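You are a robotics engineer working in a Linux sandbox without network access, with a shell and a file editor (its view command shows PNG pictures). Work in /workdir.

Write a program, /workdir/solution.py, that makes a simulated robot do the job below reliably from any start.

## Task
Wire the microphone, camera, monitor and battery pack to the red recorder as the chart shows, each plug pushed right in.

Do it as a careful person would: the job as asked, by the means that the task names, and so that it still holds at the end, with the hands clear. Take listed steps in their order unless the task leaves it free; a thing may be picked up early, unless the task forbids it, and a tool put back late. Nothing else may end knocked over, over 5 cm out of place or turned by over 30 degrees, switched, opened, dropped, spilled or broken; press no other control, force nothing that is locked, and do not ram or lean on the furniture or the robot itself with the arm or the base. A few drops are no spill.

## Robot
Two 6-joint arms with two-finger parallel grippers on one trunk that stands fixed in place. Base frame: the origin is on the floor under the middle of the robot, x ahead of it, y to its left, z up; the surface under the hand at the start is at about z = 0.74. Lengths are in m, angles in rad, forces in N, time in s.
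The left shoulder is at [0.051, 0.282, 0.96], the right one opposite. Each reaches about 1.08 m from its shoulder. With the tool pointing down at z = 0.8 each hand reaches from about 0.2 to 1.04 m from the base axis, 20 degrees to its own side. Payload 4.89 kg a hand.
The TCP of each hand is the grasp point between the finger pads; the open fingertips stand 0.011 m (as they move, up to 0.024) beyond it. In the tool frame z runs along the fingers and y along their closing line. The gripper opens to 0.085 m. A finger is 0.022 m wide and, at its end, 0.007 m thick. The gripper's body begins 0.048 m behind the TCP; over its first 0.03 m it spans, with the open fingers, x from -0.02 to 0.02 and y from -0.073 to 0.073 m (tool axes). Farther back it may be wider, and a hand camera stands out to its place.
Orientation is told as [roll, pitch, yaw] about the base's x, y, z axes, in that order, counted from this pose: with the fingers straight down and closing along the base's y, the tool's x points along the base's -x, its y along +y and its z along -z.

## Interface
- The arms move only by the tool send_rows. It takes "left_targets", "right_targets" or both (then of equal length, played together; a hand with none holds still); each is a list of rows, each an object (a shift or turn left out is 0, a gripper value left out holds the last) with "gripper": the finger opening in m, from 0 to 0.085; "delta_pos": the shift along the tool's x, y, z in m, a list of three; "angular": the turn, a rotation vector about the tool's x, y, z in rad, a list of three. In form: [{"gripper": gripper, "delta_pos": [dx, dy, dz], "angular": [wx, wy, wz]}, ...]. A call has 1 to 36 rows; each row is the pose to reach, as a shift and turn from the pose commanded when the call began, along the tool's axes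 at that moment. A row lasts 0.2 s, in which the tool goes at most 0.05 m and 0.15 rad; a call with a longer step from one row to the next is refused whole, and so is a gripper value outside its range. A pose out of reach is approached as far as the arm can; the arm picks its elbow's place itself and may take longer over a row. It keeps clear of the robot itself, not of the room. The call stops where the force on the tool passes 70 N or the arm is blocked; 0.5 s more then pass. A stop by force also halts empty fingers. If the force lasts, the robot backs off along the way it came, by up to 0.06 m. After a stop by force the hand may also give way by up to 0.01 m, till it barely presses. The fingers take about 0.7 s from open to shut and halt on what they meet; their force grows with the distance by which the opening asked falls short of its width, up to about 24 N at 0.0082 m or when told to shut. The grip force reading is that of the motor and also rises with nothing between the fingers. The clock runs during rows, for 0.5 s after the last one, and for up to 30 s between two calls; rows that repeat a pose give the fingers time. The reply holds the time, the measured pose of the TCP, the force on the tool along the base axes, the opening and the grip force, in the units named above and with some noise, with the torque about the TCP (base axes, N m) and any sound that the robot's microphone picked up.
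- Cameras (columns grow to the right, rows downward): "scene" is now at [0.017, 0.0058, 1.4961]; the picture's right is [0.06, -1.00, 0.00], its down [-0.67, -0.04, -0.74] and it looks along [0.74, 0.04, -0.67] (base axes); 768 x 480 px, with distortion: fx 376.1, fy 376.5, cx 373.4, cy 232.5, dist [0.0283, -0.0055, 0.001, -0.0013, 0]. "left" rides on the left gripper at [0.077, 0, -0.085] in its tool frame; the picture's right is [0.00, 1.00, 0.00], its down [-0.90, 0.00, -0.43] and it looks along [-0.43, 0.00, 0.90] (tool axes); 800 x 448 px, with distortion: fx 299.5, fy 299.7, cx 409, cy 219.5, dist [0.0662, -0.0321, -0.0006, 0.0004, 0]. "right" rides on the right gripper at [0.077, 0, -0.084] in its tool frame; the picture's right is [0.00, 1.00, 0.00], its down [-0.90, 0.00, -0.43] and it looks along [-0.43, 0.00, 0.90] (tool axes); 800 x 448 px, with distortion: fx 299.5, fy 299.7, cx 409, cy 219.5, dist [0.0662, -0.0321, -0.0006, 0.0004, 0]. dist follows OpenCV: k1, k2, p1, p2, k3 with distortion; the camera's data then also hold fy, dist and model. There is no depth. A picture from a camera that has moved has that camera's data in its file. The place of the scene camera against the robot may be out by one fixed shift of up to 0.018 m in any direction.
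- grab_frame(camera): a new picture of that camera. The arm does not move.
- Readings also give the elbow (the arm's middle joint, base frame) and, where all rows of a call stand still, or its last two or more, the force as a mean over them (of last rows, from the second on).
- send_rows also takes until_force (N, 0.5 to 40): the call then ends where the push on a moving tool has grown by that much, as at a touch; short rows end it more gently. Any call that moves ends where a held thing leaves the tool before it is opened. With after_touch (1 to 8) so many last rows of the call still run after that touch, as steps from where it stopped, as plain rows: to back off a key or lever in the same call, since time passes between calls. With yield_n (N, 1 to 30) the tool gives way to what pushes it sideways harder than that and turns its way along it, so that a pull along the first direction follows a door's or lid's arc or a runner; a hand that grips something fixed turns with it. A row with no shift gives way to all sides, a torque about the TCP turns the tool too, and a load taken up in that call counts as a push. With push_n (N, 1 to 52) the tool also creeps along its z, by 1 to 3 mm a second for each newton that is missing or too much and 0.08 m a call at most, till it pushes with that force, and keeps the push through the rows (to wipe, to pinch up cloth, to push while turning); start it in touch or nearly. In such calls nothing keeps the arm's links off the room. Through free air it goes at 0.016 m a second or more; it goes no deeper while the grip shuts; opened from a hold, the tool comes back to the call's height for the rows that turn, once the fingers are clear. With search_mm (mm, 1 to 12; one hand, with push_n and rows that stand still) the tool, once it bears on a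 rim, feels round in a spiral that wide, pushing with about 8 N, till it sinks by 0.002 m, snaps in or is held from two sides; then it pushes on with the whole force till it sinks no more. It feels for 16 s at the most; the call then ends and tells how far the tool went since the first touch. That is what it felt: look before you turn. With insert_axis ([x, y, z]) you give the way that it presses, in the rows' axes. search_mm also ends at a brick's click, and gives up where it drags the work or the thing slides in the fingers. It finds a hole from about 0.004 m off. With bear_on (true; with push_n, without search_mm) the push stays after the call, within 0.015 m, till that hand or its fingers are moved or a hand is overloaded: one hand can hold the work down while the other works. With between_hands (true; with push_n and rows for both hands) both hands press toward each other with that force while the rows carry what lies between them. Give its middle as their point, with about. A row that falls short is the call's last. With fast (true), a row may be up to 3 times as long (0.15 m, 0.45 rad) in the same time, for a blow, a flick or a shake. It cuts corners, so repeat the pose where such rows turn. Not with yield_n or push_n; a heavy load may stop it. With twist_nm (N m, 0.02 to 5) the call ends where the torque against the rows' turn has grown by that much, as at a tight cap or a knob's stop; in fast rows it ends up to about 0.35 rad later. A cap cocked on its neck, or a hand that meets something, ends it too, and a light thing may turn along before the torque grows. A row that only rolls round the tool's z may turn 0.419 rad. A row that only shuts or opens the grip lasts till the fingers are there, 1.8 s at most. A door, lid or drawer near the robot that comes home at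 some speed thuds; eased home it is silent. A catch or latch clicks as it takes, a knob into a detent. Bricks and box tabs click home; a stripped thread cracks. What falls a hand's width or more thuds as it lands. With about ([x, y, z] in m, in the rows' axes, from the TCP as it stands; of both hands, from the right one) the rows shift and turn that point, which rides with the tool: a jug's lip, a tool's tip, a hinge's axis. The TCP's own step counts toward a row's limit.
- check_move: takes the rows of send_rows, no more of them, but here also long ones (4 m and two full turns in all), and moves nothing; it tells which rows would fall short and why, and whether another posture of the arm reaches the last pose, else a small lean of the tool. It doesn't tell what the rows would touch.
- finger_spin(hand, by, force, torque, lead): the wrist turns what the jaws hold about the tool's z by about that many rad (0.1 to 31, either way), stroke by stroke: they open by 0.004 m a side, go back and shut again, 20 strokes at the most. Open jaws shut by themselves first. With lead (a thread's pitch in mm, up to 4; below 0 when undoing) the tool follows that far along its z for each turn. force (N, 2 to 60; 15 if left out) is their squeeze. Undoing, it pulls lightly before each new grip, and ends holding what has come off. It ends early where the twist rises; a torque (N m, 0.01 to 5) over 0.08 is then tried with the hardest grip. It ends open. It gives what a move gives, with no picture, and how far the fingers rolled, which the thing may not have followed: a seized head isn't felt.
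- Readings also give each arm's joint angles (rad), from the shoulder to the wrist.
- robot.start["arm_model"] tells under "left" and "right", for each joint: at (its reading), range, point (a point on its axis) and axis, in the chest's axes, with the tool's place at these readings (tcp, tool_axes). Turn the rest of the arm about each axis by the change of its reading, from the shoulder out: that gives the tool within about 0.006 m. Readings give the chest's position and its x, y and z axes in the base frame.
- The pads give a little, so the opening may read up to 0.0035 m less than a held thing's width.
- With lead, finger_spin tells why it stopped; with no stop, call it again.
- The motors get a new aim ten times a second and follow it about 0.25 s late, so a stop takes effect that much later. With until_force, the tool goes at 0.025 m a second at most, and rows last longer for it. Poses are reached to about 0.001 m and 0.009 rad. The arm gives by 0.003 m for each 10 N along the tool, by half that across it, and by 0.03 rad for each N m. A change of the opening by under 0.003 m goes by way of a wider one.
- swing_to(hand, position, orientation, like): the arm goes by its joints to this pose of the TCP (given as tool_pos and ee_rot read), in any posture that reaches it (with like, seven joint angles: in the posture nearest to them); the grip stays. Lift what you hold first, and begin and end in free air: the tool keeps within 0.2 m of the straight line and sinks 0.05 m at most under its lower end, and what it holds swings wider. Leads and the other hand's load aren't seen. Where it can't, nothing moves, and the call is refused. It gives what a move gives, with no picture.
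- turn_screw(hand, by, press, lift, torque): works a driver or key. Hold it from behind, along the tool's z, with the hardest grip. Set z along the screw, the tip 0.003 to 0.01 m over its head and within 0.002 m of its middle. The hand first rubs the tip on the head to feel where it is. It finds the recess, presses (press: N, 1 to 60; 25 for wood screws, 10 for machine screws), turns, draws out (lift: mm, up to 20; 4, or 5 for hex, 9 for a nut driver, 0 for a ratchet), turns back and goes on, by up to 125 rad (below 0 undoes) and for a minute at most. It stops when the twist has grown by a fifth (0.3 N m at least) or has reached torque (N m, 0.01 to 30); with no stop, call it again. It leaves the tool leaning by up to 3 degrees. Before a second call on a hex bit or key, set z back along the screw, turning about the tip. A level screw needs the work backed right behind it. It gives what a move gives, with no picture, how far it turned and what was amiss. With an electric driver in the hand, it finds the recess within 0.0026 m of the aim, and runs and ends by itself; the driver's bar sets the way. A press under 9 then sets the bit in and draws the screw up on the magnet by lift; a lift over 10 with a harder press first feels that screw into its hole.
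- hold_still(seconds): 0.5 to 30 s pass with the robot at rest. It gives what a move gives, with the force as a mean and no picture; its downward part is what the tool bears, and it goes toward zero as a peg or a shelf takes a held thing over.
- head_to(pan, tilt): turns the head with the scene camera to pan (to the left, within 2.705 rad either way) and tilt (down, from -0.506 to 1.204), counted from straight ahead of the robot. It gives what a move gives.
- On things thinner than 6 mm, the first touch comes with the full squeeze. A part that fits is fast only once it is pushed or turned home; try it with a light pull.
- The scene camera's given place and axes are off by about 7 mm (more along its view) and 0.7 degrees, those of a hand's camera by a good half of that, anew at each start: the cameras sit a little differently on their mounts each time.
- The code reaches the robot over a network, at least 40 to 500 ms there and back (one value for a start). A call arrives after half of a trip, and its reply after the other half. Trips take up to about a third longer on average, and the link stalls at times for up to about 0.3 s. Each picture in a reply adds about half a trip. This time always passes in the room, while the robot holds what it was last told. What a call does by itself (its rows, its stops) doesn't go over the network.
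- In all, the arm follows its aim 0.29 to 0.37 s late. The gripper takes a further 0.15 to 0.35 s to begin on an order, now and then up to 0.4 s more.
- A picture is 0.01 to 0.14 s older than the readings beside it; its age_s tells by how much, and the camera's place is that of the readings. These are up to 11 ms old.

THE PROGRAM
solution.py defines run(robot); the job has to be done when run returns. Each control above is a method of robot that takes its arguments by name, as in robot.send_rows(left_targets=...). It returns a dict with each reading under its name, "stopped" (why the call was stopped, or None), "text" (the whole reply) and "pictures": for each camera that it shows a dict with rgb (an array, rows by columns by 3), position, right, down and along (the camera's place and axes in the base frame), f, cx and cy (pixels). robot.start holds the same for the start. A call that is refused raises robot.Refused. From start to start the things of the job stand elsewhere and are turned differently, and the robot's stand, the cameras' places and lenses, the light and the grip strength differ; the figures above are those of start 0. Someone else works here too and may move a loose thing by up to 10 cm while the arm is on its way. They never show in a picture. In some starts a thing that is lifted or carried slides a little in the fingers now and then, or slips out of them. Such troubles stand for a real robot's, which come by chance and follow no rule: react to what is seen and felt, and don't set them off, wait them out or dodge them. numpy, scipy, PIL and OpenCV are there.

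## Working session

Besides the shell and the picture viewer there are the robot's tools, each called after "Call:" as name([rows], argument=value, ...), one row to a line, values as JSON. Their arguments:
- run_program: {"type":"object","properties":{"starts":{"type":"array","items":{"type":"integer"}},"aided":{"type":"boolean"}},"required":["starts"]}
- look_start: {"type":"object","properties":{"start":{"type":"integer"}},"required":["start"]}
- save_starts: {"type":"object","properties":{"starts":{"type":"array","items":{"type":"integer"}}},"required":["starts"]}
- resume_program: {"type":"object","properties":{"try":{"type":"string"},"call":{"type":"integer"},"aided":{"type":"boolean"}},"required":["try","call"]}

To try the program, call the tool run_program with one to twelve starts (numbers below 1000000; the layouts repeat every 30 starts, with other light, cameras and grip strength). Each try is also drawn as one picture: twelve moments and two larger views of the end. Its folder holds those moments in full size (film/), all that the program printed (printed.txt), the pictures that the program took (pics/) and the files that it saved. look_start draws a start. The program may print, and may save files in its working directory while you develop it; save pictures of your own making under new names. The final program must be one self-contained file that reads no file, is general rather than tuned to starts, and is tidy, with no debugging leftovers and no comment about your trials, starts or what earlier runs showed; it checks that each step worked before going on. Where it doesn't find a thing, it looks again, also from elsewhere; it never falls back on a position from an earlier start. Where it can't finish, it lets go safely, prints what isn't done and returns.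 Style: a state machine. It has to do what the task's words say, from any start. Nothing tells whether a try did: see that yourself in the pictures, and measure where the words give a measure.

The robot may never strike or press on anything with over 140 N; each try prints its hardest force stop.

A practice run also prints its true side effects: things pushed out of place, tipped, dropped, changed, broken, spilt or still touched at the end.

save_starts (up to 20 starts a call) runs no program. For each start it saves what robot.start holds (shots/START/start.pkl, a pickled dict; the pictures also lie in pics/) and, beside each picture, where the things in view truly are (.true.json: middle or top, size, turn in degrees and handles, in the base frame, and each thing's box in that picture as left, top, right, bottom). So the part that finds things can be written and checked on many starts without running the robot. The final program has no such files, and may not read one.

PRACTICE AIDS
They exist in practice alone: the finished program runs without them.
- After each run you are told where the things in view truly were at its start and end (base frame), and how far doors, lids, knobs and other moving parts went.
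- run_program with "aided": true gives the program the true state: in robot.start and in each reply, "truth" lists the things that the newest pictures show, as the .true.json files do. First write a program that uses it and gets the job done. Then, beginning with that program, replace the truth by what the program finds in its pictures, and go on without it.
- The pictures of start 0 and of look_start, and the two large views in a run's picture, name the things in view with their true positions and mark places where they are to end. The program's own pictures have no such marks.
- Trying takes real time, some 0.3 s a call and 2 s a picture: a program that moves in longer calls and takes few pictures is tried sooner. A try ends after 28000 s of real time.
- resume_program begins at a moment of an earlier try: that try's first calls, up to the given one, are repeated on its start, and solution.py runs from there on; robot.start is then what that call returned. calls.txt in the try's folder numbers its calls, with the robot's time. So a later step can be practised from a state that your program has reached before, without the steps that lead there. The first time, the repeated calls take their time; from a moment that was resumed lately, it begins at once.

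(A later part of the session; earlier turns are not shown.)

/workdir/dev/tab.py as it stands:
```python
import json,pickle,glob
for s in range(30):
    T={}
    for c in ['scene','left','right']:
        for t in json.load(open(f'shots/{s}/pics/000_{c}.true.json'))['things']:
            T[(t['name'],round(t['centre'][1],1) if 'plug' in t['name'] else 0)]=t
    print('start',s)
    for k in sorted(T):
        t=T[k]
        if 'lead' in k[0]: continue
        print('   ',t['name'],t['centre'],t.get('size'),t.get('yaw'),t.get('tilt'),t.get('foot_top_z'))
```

View /workdir/view/m0.png

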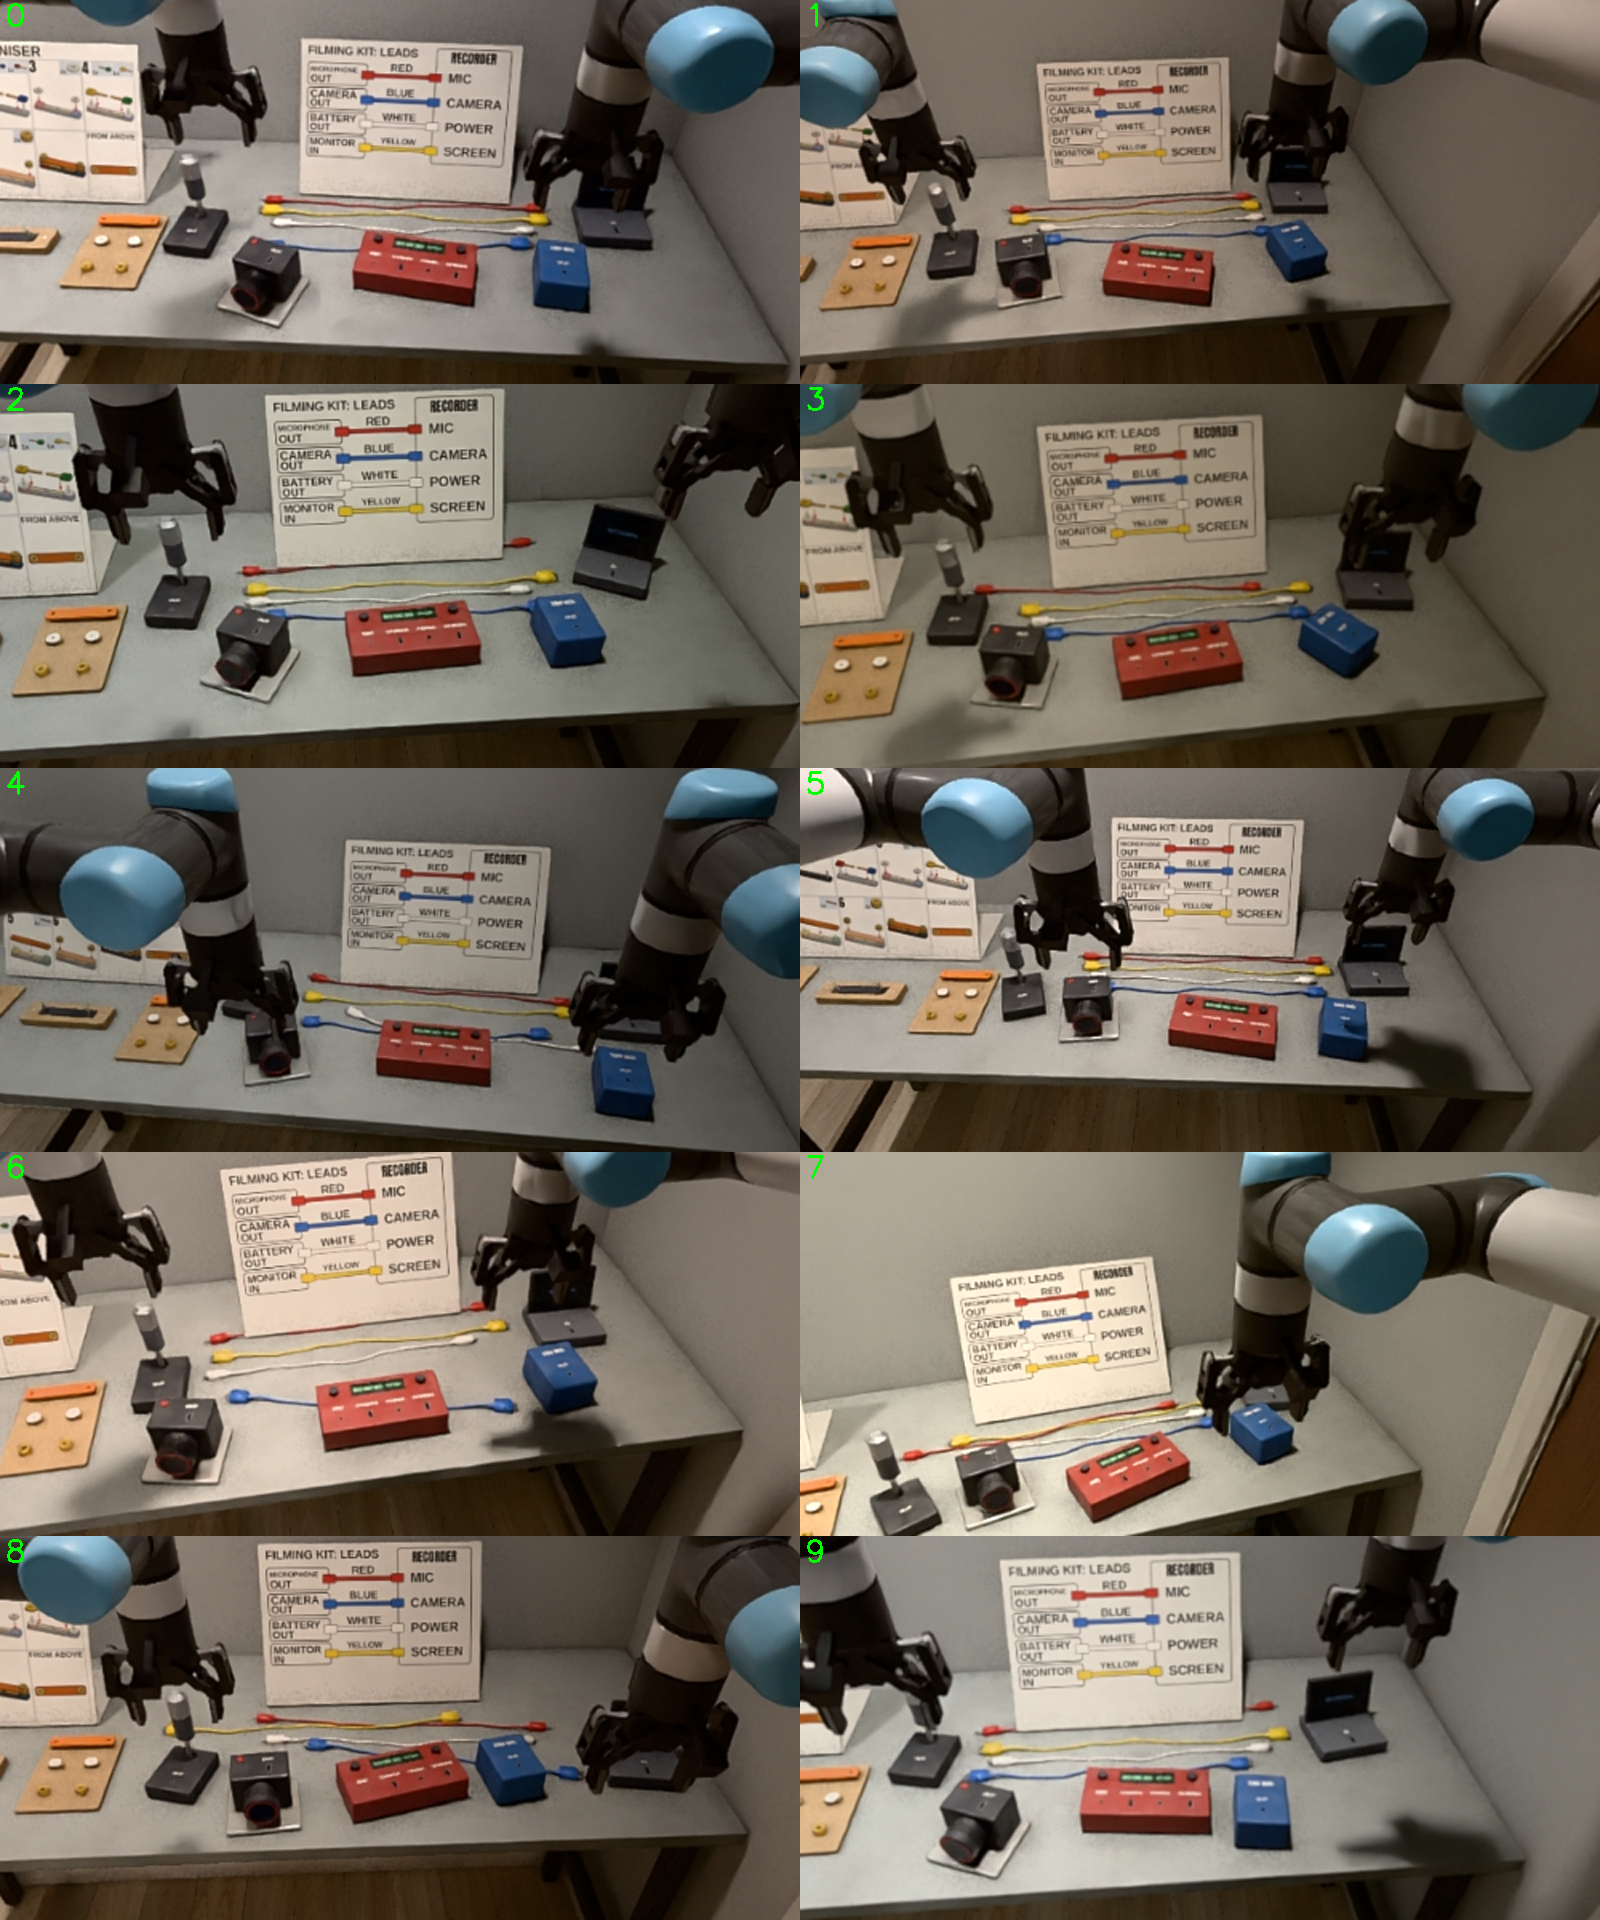

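View /workdir/view/m1.png

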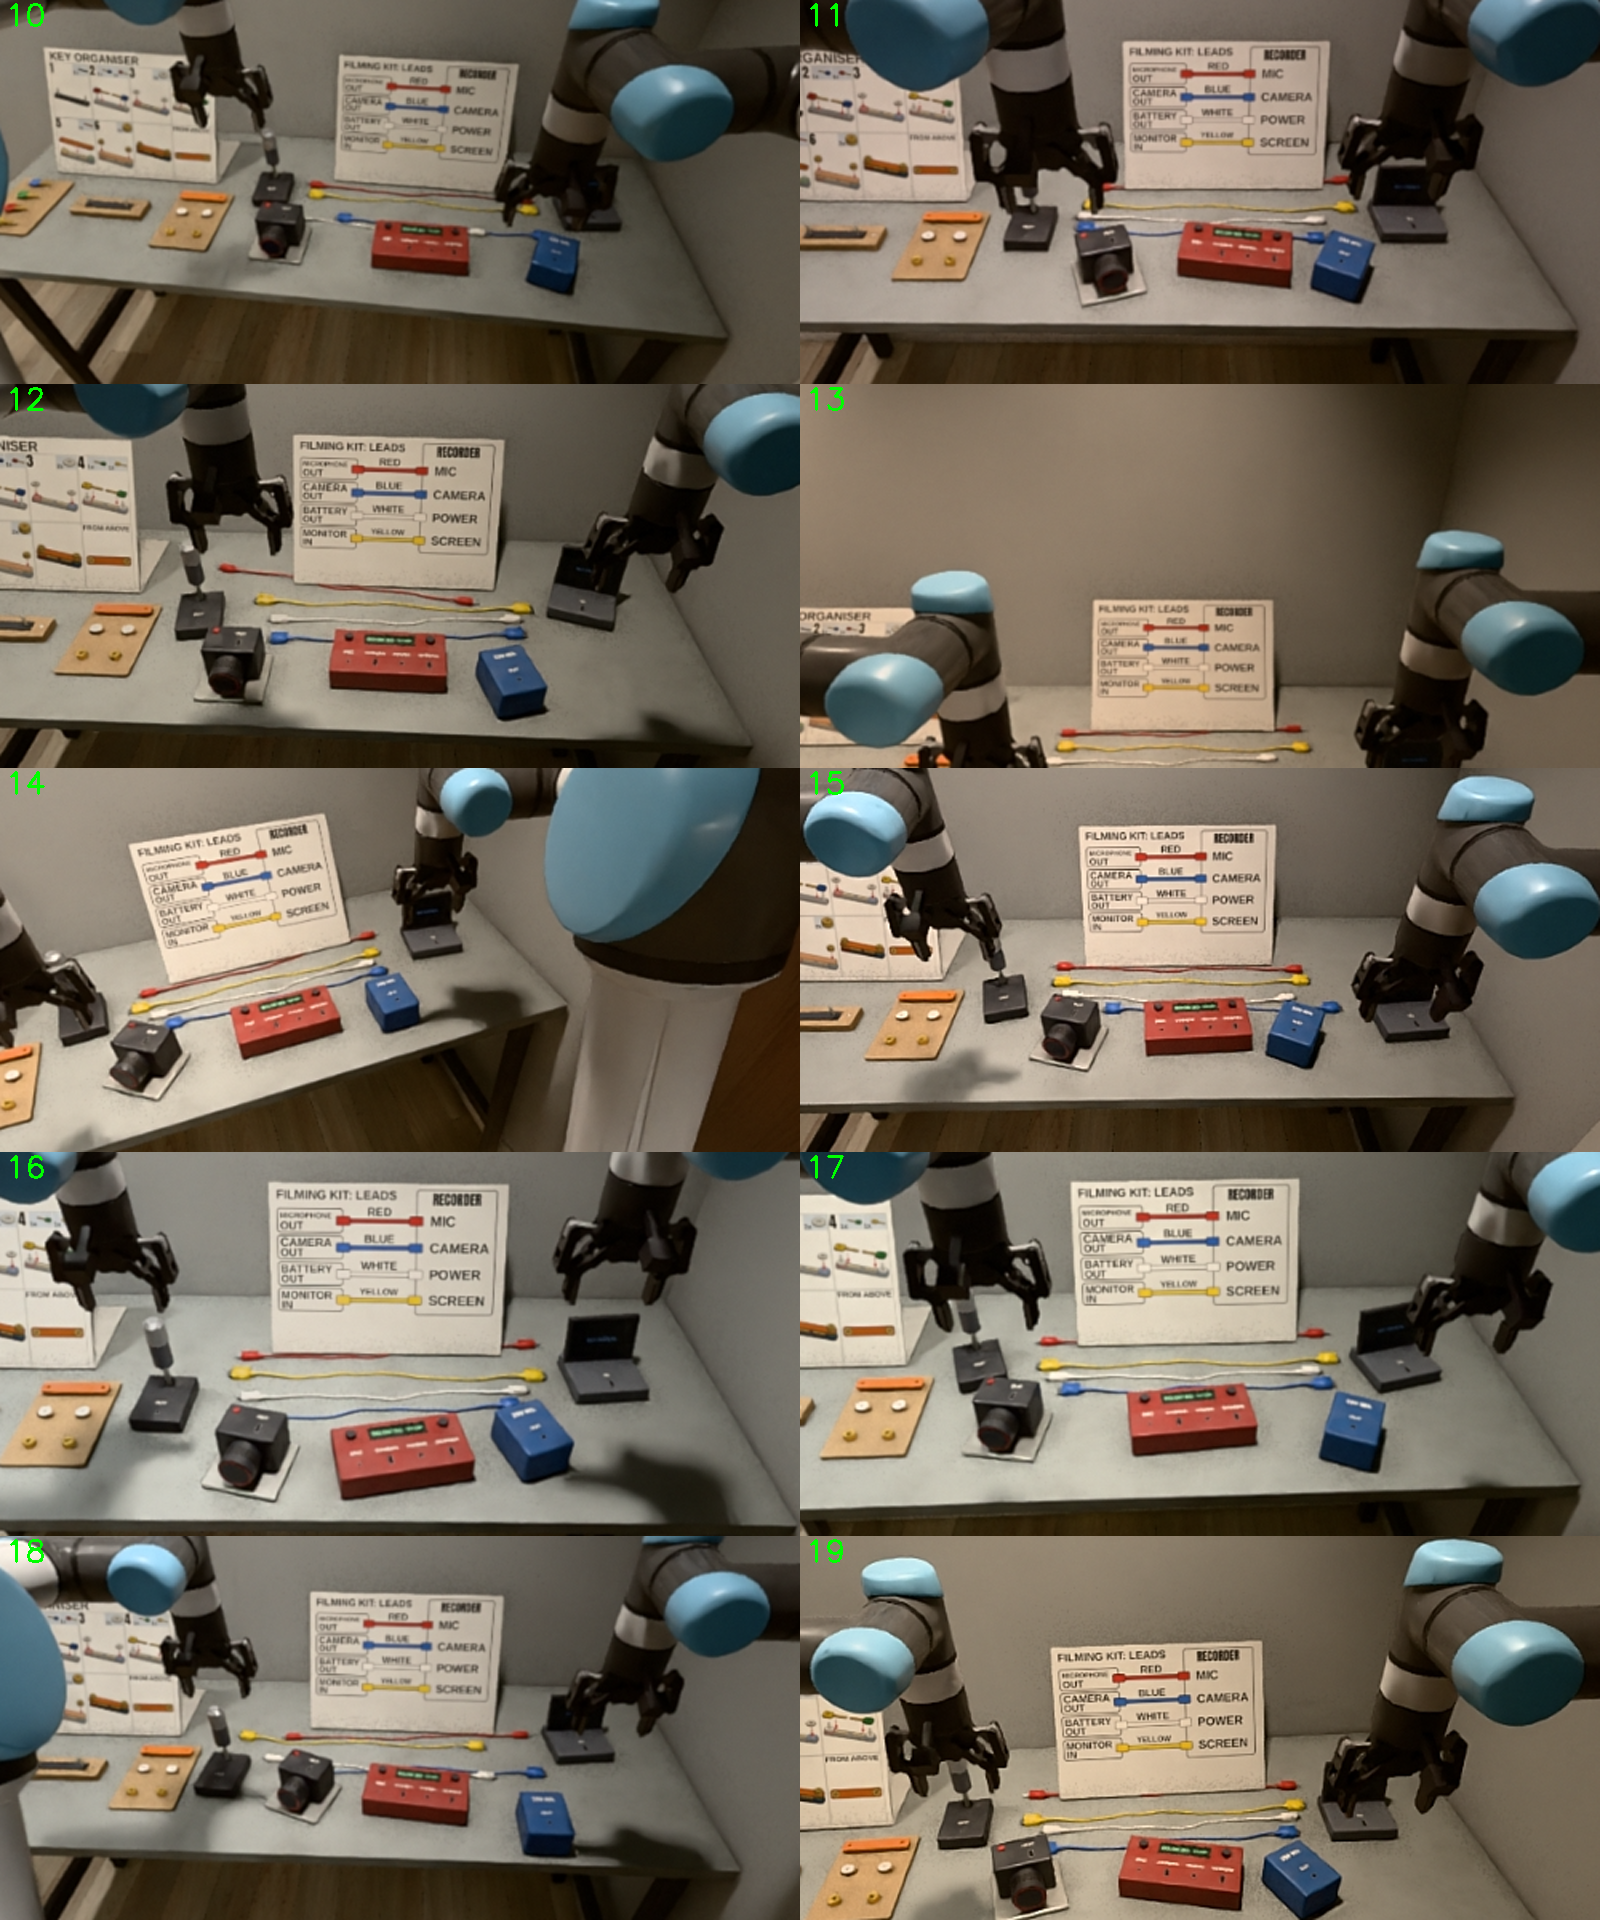

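View /workdir/view/m2.png

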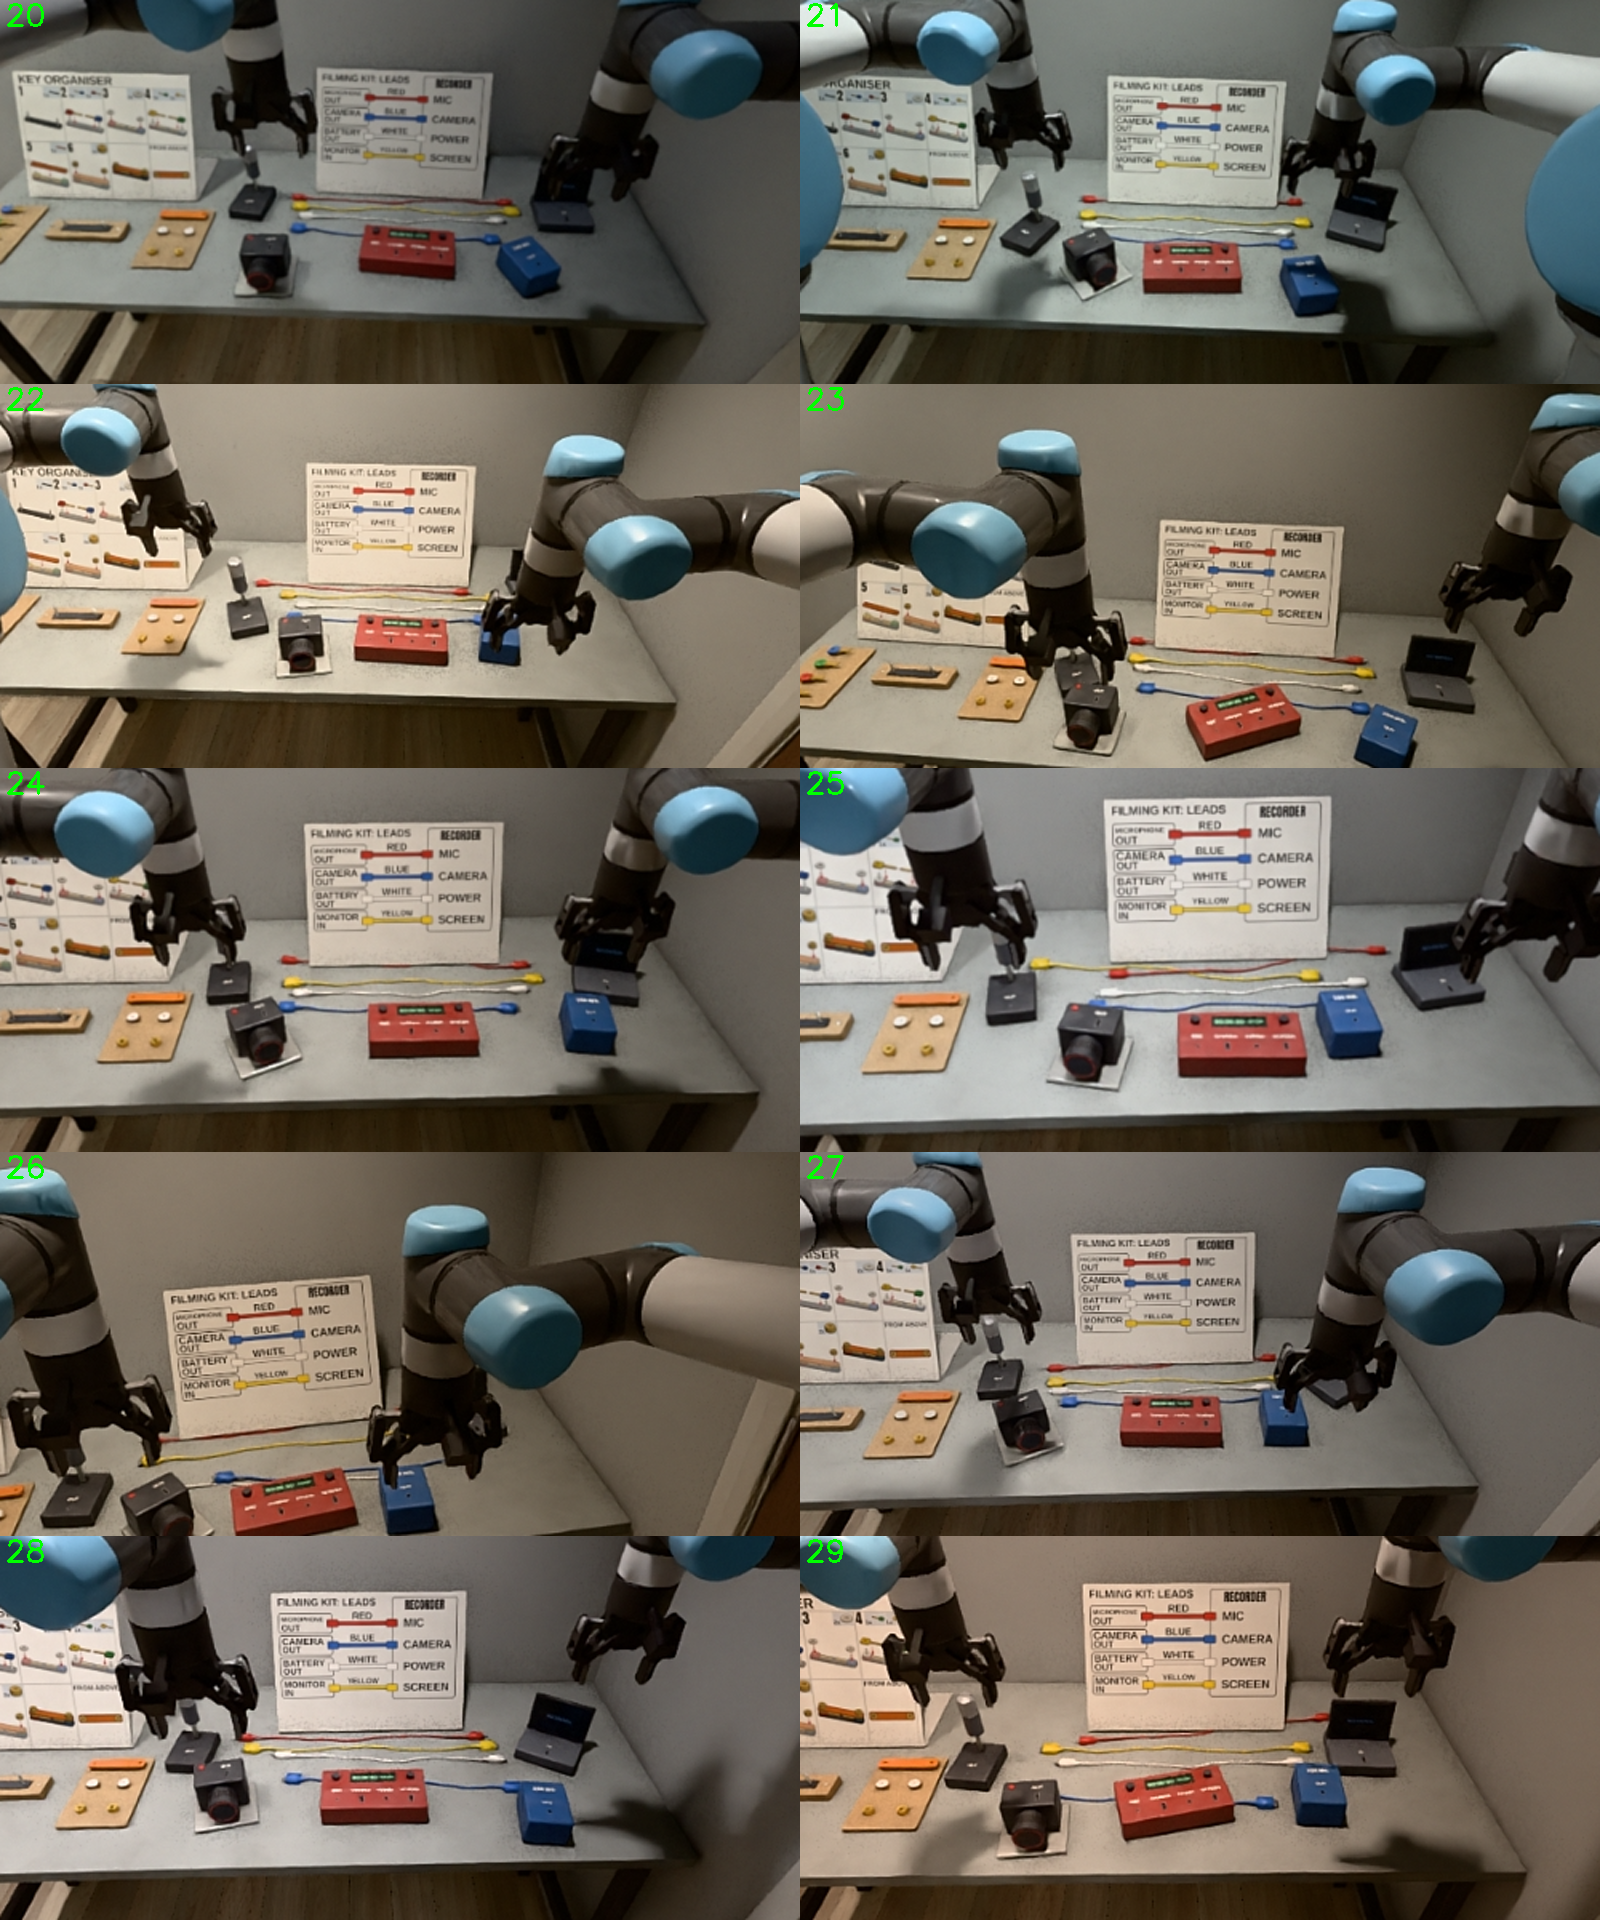

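```bash
cd /workdir; python3 dev/tab.py > dev/tab.txt; grep -E "start|red plug" dev/tab.txt | awk '{ if ($1=="start") printf "\n%s: ", $2; else printf "%s %s yaw %s | ", $3,$4,$9 }'; echo
cat > dev/base.py <<'E'
import time, pickle
import numpy as np
from scipy.spatial.transform import Rotation as Rot
R0 = np.diag([-1.0, 1.0, -1.0])
def unit(v):
    v=np.asarray(v,float); return v/np.linalg.norm(v)
def rpy2R(r): return Rot.from_euler('xyz', r).as_matrix() @ R0
def R2rpy(R): return Rot.from_matrix(R @ R0.T).as_euler('xyz')
def frame(z,x):
    z=unit(z); x=np.asarray(x,float); x=unit(x-z*(x@z)); return np.column_stack([x,np.cross(z,x),z])
class Bot:
    def __init__(s,robot):
        s.r=robot; s.last=robot.start; s.n=0
        s.cmd={h:s.pose(h) for h in ('left','right')}
    def pose(s,h): return np.array(s.last[h+'_tool_pos']), rpy2R(s.last[h+'_ee_rot'])
    def call(s,name,**kw):
        t=time.time(); r=getattr(s.r,name)(**kw)
        if 'left_tool_pos' in r: s.last=r
        s.dt=time.time()-t
        return r
    def move(s,h,p=None,R=None,g=None,step=0.04,**kw):
        p0,Ra=s.cmd[h]
        p=p0 if p is None else np.asarray(p,float); R=Ra if R is None else R
        w=Rot.from_matrix(Ra.T@R).as_rotvec(); d=p-p0
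        n=int(max(1,np.ceil(np.linalg.norm(d)/step),np.ceil(np.linalg.norm(w)/0.14)))
        k=0
        while k<n:
            m=min(n,k+36); pc,Rc=s.cmd[h]; rows=[]
            for i in range(k+1,m+1):
                pi=p0+d*i/n; Ri=Ra@Rot.from_rotvec(w*i/n).as_matrix()
                row=dict(delta_pos=(Rc.T@(pi-pc)).tolist(),angular=Rot.from_matrix(Rc.T@Ri).as_rotvec().tolist())
                if g is not None: row['gripper']=g
                rows.append(row)
            r=s.call('send_rows',**{h+'_targets':rows},**kw)
            s.cmd[h]=(pi,Ri); k=m
            pm,Rm=s.pose(h)
            if r['stopped'] or np.linalg.norm(pm-pi)>0.004:
                print('STOP',h,r['stopped'],pm,pi); s.cmd[h]=(pm,Rm); break
        return r
    def snap(s,cam,name):
        r=s.call('grab_frame',camera=cam)
        pickle.dump((r,s.last),open(f'{name}.pkl','wb'))
        return r
E
cat dev/base.py > solution.py; cat >> solution.py <<'E'
def run(robot):
    b=Bot(robot)
    print([k for k in dir(robot) if not k.startswith('_')])
    r=b.move('left',[0.62,0.25,1.0]); print(b.dt, r['text'], list(r.keys()), list(r['pictures'].keys()))
    r=b.snap('left','a0'); print(b.dt,r['text'],list(r.keys()))
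    b.move('right',[0.5,-0.4,1.05])
    Rl=Rot.from_euler('y',0.44).as_matrix()@R0
    def look(h,tgt,hgt,name,R=Rl):
        cam=np.array(tgt)+[0.0,0,hgt]
        p=cam-R@np.array([0.077,0,-0.085])
        b.move(h,p,R); b.snap(h,name)
    look('left',[0.70,0.22,0.82],0.17,'cam')
    look('left',[0.87,0.22,0.745],0.2,'pl')
    look('left',[0.87,0.22,0.745],0.14,'pl2')
    look('left',[0.87,0.22,0.745],0.3,'pl3')
    look('left',[0.80,0.376,0.76],0.27,'mic')
    look('left',[0.75,0.0,0.79],0.3,'rec0')
    look('left',[0.73,-0.03,0.79],0.15,'rec')
    b.move('left',[0.6,0.3,1.05])
    look('right',[0.72,-0.27,0.8],0.15,'bat')
    look('right',[0.87,-0.38,0.76],0.25,'mon')
    b.snap('scene','sc')
    r=b.call('check_move',right_targets=[dict(delta_pos=[-0.5,0,0])]); print(b.dt,r)
E
```

```text
0: [0.925, -0.265, yaw 0.0 | [0.925, 0.255, yaw 0.0 | 
1: [0.925, -0.265, yaw 0.0 | [0.925, 0.255, yaw 0.0 | 
2: [0.993, -0.373, yaw 5.0 | [0.942, 0.143, yaw -1.0 | 
3: [0.904, -0.282, yaw -6.0 | [0.961, 0.234, yaw -6.0 | 
4: [0.974, -0.274, yaw -3.0 | [1.007, 0.245, yaw -10.0 | 
5: [0.925, -0.265, yaw 0.0 | [0.925, 0.255, yaw 0.0 | 
6: [0.955, -0.362, yaw 1.0 | [0.943, 0.155, yaw 7.0 | 
7: [1.002, -0.284, yaw 1.0 | [0.983, 0.233, yaw 2.0 | 
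8: [0.957, -0.371, yaw -5.0 | [1.004, 0.147, yaw -5.0 | 
9: [0.974, -0.266, yaw 4.0 | [0.941, 0.254, yaw 4.0 | 
10: [0.925, -0.265, yaw 0.0 | [0.925, 0.255, yaw 0.0 | 
11: [1.085, -0.339, yaw 4.0 | [1.052, 0.18, yaw 5.0 | 
12: [0.906, -0.165, yaw -9.0 | [0.992, 0.346, yaw -10.0 | 
13: [1.056, -0.272, yaw 0.0 | [1.038, 0.247, yaw 2.0 | 
14: [0.954, -0.374, yaw 0.0 | [0.934, 0.144, yaw 2.0 | 
15: [0.928, -0.271, yaw -2.0 | [0.944, 0.249, yaw -2.0 | 
16: [0.979, -0.278, yaw 5.0 | [0.938, 0.237, yaw 4.0 | 
17: [1.02, -0.319, yaw 1.0 | [1.012, 0.203, yaw 1.0 | 
18: [0.934, -0.27, yaw 3.0 | [0.908, 0.249, yaw 3.0 | 
19: [0.951, -0.326, yaw -4.0 | [0.966, 0.193, yaw -1.0 | 
20: [0.925, -0.265, yaw 0.0 | [0.925, 0.255, yaw 0.0 | 
21: [0.971, -0.277, yaw 1.0 | [0.954, 0.243, yaw 1.0 | 
22: [0.963, -0.201, yaw -2.0 | [0.984, 0.318, yaw -2.0 | 
23: [0.982, -0.312, yaw 1.0 | [1.003, 0.204, yaw -2.0 | 
24: [0.989, -0.36, yaw 4.0 | [1.02, 0.158, yaw -7.0 | 
25: [1.018, -0.429, yaw -6.0 | [0.96, 0.08, yaw 2.0 | 
26: [1.059, -0.269, yaw 11.0 | [1.05, 0.25, yaw 0.0 | 
27: [0.964, -0.269, yaw 2.0 | [0.938, 0.249, yaw 3.0 | 
28: [0.922, -0.253, yaw -1.0 | [0.929, 0.267, yaw -1.0 | 
29: [0.992, -0.339, yaw 9.0 | [0.916, 0.174, yaw 8.0 | 
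```

Call:
run_program(starts=[0], aided=true)

```text
start 0: the program ran to its end; ended at 24 s after 24 calls; force stops 0; side effects: none; picture: runs/004_start0/film.png
truly, at the start (base frame, m): red lead middle [0.925, -0.005, 0.743]; red plug middle [0.925, 0.255, 0.746], turned 0.0 degrees; red plug middle [0.925, -0.265, 0.746], turned 0.0 degrees; blue lead middle [0.804, 0.003, 0.743]; blue plug middle [0.789, 0.225, 0.746], turned 4.0 degrees; blue plug middle [0.82, -0.219, 0.746], turned 4.0 degrees; white lead middle [0.855, -0.005, 0.743]; white plug middle [0.855, 0.223, 0.746], turned 0.0 degrees; white plug middle [0.855, -0.233, 0.746], turned 0.0 degrees; yellow lead middle [0.891, -0.006, 0.743]; yellow plug middle [0.893, 0.252, 0.746], turned 0.0 degrees; yellow plug middle [0.89, -0.263, 0.746], turned 0.0 degrees; camera middle [0.676, 0.225, 0.781], turned -109.0 degrees; battery pack middle [0.721, -0.269, 0.771], turned -97.0 degrees; microphone middle [0.815, 0.376, 0.82], turned -97.0 degrees; recorder middle [0.734, -0.029, 0.768], turned -99.0 degrees
truly, at the end (base frame, m): red lead middle [0.925, -0.005, 0.743]; red plug middle [0.925, 0.255, 0.746], turned 0.0 degrees; red plug middle [0.925, -0.265, 0.746], turned 0.0 degrees; blue lead middle [0.804, 0.003, 0.743]; blue plug middle [0.789, 0.225, 0.746], turned 4.0 degrees; blue plug middle [0.82, -0.219, 0.746], turned 4.0 degrees; white lead middle [0.855, -0.005, 0.743]; white plug middle [0.855, 0.223, 0.746], turned 0.0 degrees; white plug middle [0.855, -0.233, 0.746], turned 0.0 degrees; yellow lead middle [0.891, -0.006, 0.743]; yellow plug middle [0.893, 0.252, 0.746], turned 0.0 degrees; yellow plug middle [0.89, -0.263, 0.746], turned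 0.0 degrees; monitor middle [0.878, -0.394, 0.795], turned -92.0 degrees; battery pack middle [0.721, -0.269, 0.771], turned -97.0 degrees; camera middle [0.676, 0.225, 0.781], turned -109.0 degrees; recorder middle [0.734, -0.029, 0.768], turned -99.0 degrees
; short by 0.499 m and 0.0 rad; no clear posture reaches the last pose from here)', 'truth': [{'name': 'red lead', 'centre': [0.925, -0.005, 0.743], 'corners': [[0.925, 0.23, 0.746], [0.925, 0.23, 0.746], [0.925, -0.24, 0.746], [0.925, -0.24, 0.746]], 'top_z': 0.746}, {'name': 'red plug', 'centre': [0.925, 0.255, 0.746], 'size': [0.013, 0.013, 0.054], 'yaw': 0.0, 'tilt': 90, 'foot_top_z': [0.74, 0.753]}, {'name': 'red plug', 'centre': [0.925, -0.265, 0.746], 'size': [0.013, 0.013, 0.054], 'yaw': 0.0, 'tilt': 90, 'foot_top_z': [0.74, 0.753]}, {'name': 'blue lead', 'centre': [0.804, 0.003, 0.743], 'corners': [[0.79, 0.203, 0.746], [0.79, 0.203, 0.746], [0.819, -0.196, 0.746], [0.819, -0.196, 0.746]], 'top_z': 0.746}, {'name': 'blue plug', 'centre': [0.789, 0.225, 0.746], 'size': [0.021, 0.013, 0.049], 'yaw': 4.0, 'tilt': 90, 'foot_top_z': [0.74, 0.753]}, {'name': 'blue plug', 'centre': [0.82, -0.219, 0.746], 'size': [0.021, 0.013, 0.049], 'yaw': 4.0, 'tilt': 90, 'foot_top_z': [0.74, 0.753]}, {'name': 'white lead', 'centre': [0.855, -0.005, 0.743], 'corners': [[0.855, 0.2, 0.746], [0.855, 0.2, 0.746], [0.855, -0.21, 0.746], [0.855, -0.21, 0.746]], 'top_z': 0.746}, {'name': 'white plug', 'centre': [0.855, 0.223, 0.746], 'size': [0.013, 0.013, 0.05], 'yaw': 0.0, 'tilt': 90, 'foot_top_z': [0.74, 0.753]}, {'name': 'white plug', 'centre': [0.855, -0.233, 0.746], 'size': [0.013, 0.013, 0.05], 'yaw': 0.0, 'tilt': 90, 'foot_top_z': [0.74, 0.753]}, {'name': 'yellow lead', 'centre': [0.891, -0.006, 0.743], 'corners': [[0.893,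 0.229, 0.746], [0.893, 0.229, 0.746], [0.89, -0.241, 0.746], [0.89, -0.241, 0.746]], 'top_z': 0.746}, {'name': 'yellow plug', 'centre': [0.893, 0.252, 0.746], 'size': [0.021, 0.013, 0.049], 'yaw': 0.0, 'tilt': 90, 'foot_top_z': [0.74, 0.753]}, {'name': 'yellow plug', 'centre': [0.89, -0.263, 0.746], 'size': [0.021, 0.013, 0.049], 'yaw': 0.0, 'tilt': 90, 'foot_top_z': [0.74, 0.753]}, {'name': 'monitor', 'centre': [0.878, -0.394, 0.795], 'size': [0.124, 0.11, 0.11], 'yaw': -92.0, 'tilt': 0, 'foot_top_z': [0.74, 0.85]}, {'name': 'battery pack', 'centre': [0.721, -0.269, 0.771], 'size': [0.08, 0.104, 0.062], 'yaw': -97.0, 'tilt': 0, 'foot_top_z': [0.74, 0.802]}, {'name': 'camera', 'centre': [0.676, 0.225, 0.781], 'size': [0.116, 0.11, 0.082], 'yaw': -109.0, 'tilt': 0, 'foot_top_z': [0.74, 0.822]}, {'name': 'recorder', 'centre': [0.734, -0.029, 0.768], 'size': [0.2, 0.104, 0.054], 'yaw': -99.0, 'tilt': 1, 'foot_top_z': [0.74, 0.795]}], 'pictures': {}}
```

```bash
cd /workdir; ls . runs/004_start0 runs/004_start0/*/; cut -c1-700 runs/004_start0/printed.txt | head -70; cat runs/004_start0/calls.txt | cut -c1-150 | head -30
```

```text
.:
dev
pics
runs
shots
solution.py
start0
view

runs/004_start0:
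a0.pkl
bat.pkl
calls.txt
cam.pkl
film
film.png
mic.pkl
mon.pkl
pics
pl.pkl
pl2.pkl
pl3.pkl
printed.txt
rec.pkl
rec0.pkl
sc.pkl
solution.py

runs/004_start0/film/:
00_0s.png
01_0s.png
02_5s.png
03_5s.png
04_12s.png
05_12s.png
06_19s.png
07_19s.png
08_24s.png
09_24s.png
10_24s.png
11_24s.png

runs/004_start0/pics/:
000_left.json
000_left.png
000_right.json
000_right.png
000_scene.json
000_scene.png
002_left.json
002_left.png
006_left.json
006_left.png
008_left.json
008_left.png
010_left.json
010_left.png
012_left.json
012_left.png
015_left.json
015_left.png
017_left.json
017_left.png
019_left.json
019_left.png
023_right.json
023_right.png
025_right.json
025_right.png
026_scene.json
026_scene.png
['Refused', 'start']
0.7561473846435547 clock: 1.2
left_tool_pos: [0.6191, 0.2491, 0.9995]
left_ee_rot: [0.0, 0.0, 0.0]
left_ft_force: [-0.3, 0.3, 0.2]
left_ft_torque: [-0.01, -0.03, 0.01]
left_gripper_width: 0.0851
left_grasp_force: 0.0
left_joint angles: [0.065, 0.237, 0.0, 1.676, 1.913, 1.571, 0.066]
left_elbow: [0.1571, 0.4056, 1.3722]
right_tool_pos: [0.5792, -0.2145, 1.0395]
right_ee_rot: [0.0, 0.0, 0.0]
right_ft_force: [-0.2, 0.0, -0.2]
right_ft_torque: [0.0, 0.01, 0.04]
right_gripper_width: 0.0851
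right_grasp_force: 0.1
right_joint angles: [0.134, 0.148, 0.0, 1.677, 1.826, 1.571, 0.134]
right_elbow: [0.1193, -0.4036, 1.3781]
left joints allow a turn about the tool's z of: [2.967, -2.967]
chest position: [-0.0002, -0.0001, 0.9599]
chest axes: [[1.0, 0.0, 0.0], [0.0, 1.0, 0.0], [0.0, 0.0, 1.0]]
head pan, tilt: [0.058, 0.731] ['stopped', 'text', 'clock', 'left_tool_pos', 'left_ee_rot', 'left_ft_force', 'left_ft_torque', 'left_gripper_width', 'left_grasp_force', 'left_joint angles', 'left_elbow', 'right_tool_pos', 'right_ee_rot', 'right_ft_force', 'right_ft_torque', 'right_gripper_width', 'right_grasp_force', 'right_joint angles', 'right_elbow', "left joints allow a turn about the tool's z of", 'chest position', 'chest axes', 'head pan, tilt', 'truth', 'pictures'] []
4.0480265617370605 taken ['stopped', 'text', 'taken', 'truth', 'pictures']
STOP left None [0.8387 0.2197 0.8505] [0.90346102 0.22       0.83529877]
STOP left None [0.8397 0.2199 0.8469] [0.90346102 0.22       0.77529877]
STOP left None [0.8406 0.2208 0.8492] [0.90346102 0.22       0.93529877]
STOP left None [0.8048 0.1869 0.9512] [0.78346102 0.         0.98029877]
STOP left None [0.7761 0.0436 0.8686] [ 0.76346102 -0.03        0.83029877]
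STOP right None [ 0.852  -0.3444  0.8801] [ 0.90346102 -0.38        0.90029877]
0.33022379875183105 {'stopped': None, 'text': 'right hand would fall short: row 1 (row 1: joint 3 at its end (1 is at the shoulder); short by 0.499 m and 0.0 rad; no clear posture reaches the last pose from here)', 'right hand would fall short': 'row 1 (row 1: joint 3 at its end (1 is at the shoulder); short by 0.499 m and 0.0 rad; no clear posture reaches the last pose from here)', 'truth': [{'name': 'red lead', 'centre': [0.925, -0.005, 0.743], 'corners': [[0.925, 0.23, 0.746], [0.925, 0.23, 0.746], [0.925, -0.24, 0.746], [0.925, -0.24, 0.746]], 'top_z': 0.746}, {'name': 'red plug', 'centre': [0.925, 0.255, 0.746], 'size': [0.013, 0.013, 0.054], 'yaw': 0.0, 'tilt': 90, 'foot_top_z': [0.74,
1 1.2 s send_rows
2 1.4 s grab_frame
3 3.5 s send_rows
4 5.3 s send_rows
5 5.4 s grab_frame
6 7.3 s send_rows
7 7.4 s grab_frame
8 8.5 s send_rows
9 8.7 s grab_frame
10 9.8 s send_rows
11 9.9 s grab_frame
12 11.8 s send_rows
13 11.9 s grab_frame
14 14.0 s send_rows
15 14.2 s grab_frame
16 16.1 s send_rows
17 16.2 s grab_frame
18 19.2 s send_rows
19 21.8 s send_rows
20 21.9 s grab_frame
21 23.6 s send_rows
22 23.8 s grab_frame
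23 24.0 s grab_frame
24 24.2 s check_move
```

```bash
cd /workdir; cat > dev/mont.py <<'E'
import cv2,sys,numpy as np
def mont(ims,cols,out):
    h=max(i.shape[0] for i in ims); w=max(i.shape[1] for i in ims)
    ims=[cv2.copyMakeBorder(i,0,h-i.shape[0],0,w-i.shape[1],cv2.BORDER_CONSTANT) for i in ims]
    while len(ims)%cols: ims.append(np.zeros_like(ims[0]))
    cv2.imwrite(out,np.vstack([np.hstack(ims[i:i+cols]) for i in range(0,len(ims),cols)]))
if __name__=='__main__':
    ims=[]
    for f in sys.argv[3:]:
        im=cv2.imread(f); cv2.putText(im,f.split('/')[-1],(5,20),0,0.6,(0,255,0),1); ims.append(im)
    mont(ims,int(sys.argv[2]),sys.argv[1])
E
cd runs/004_start0/pics; python3 /workdir/dev/mont.py /workdir/view/a.png 2 006_left.png 010_left.png 015_left.png 019_left.png 023_right.png 025_right.png
```

```text
(no output)
```

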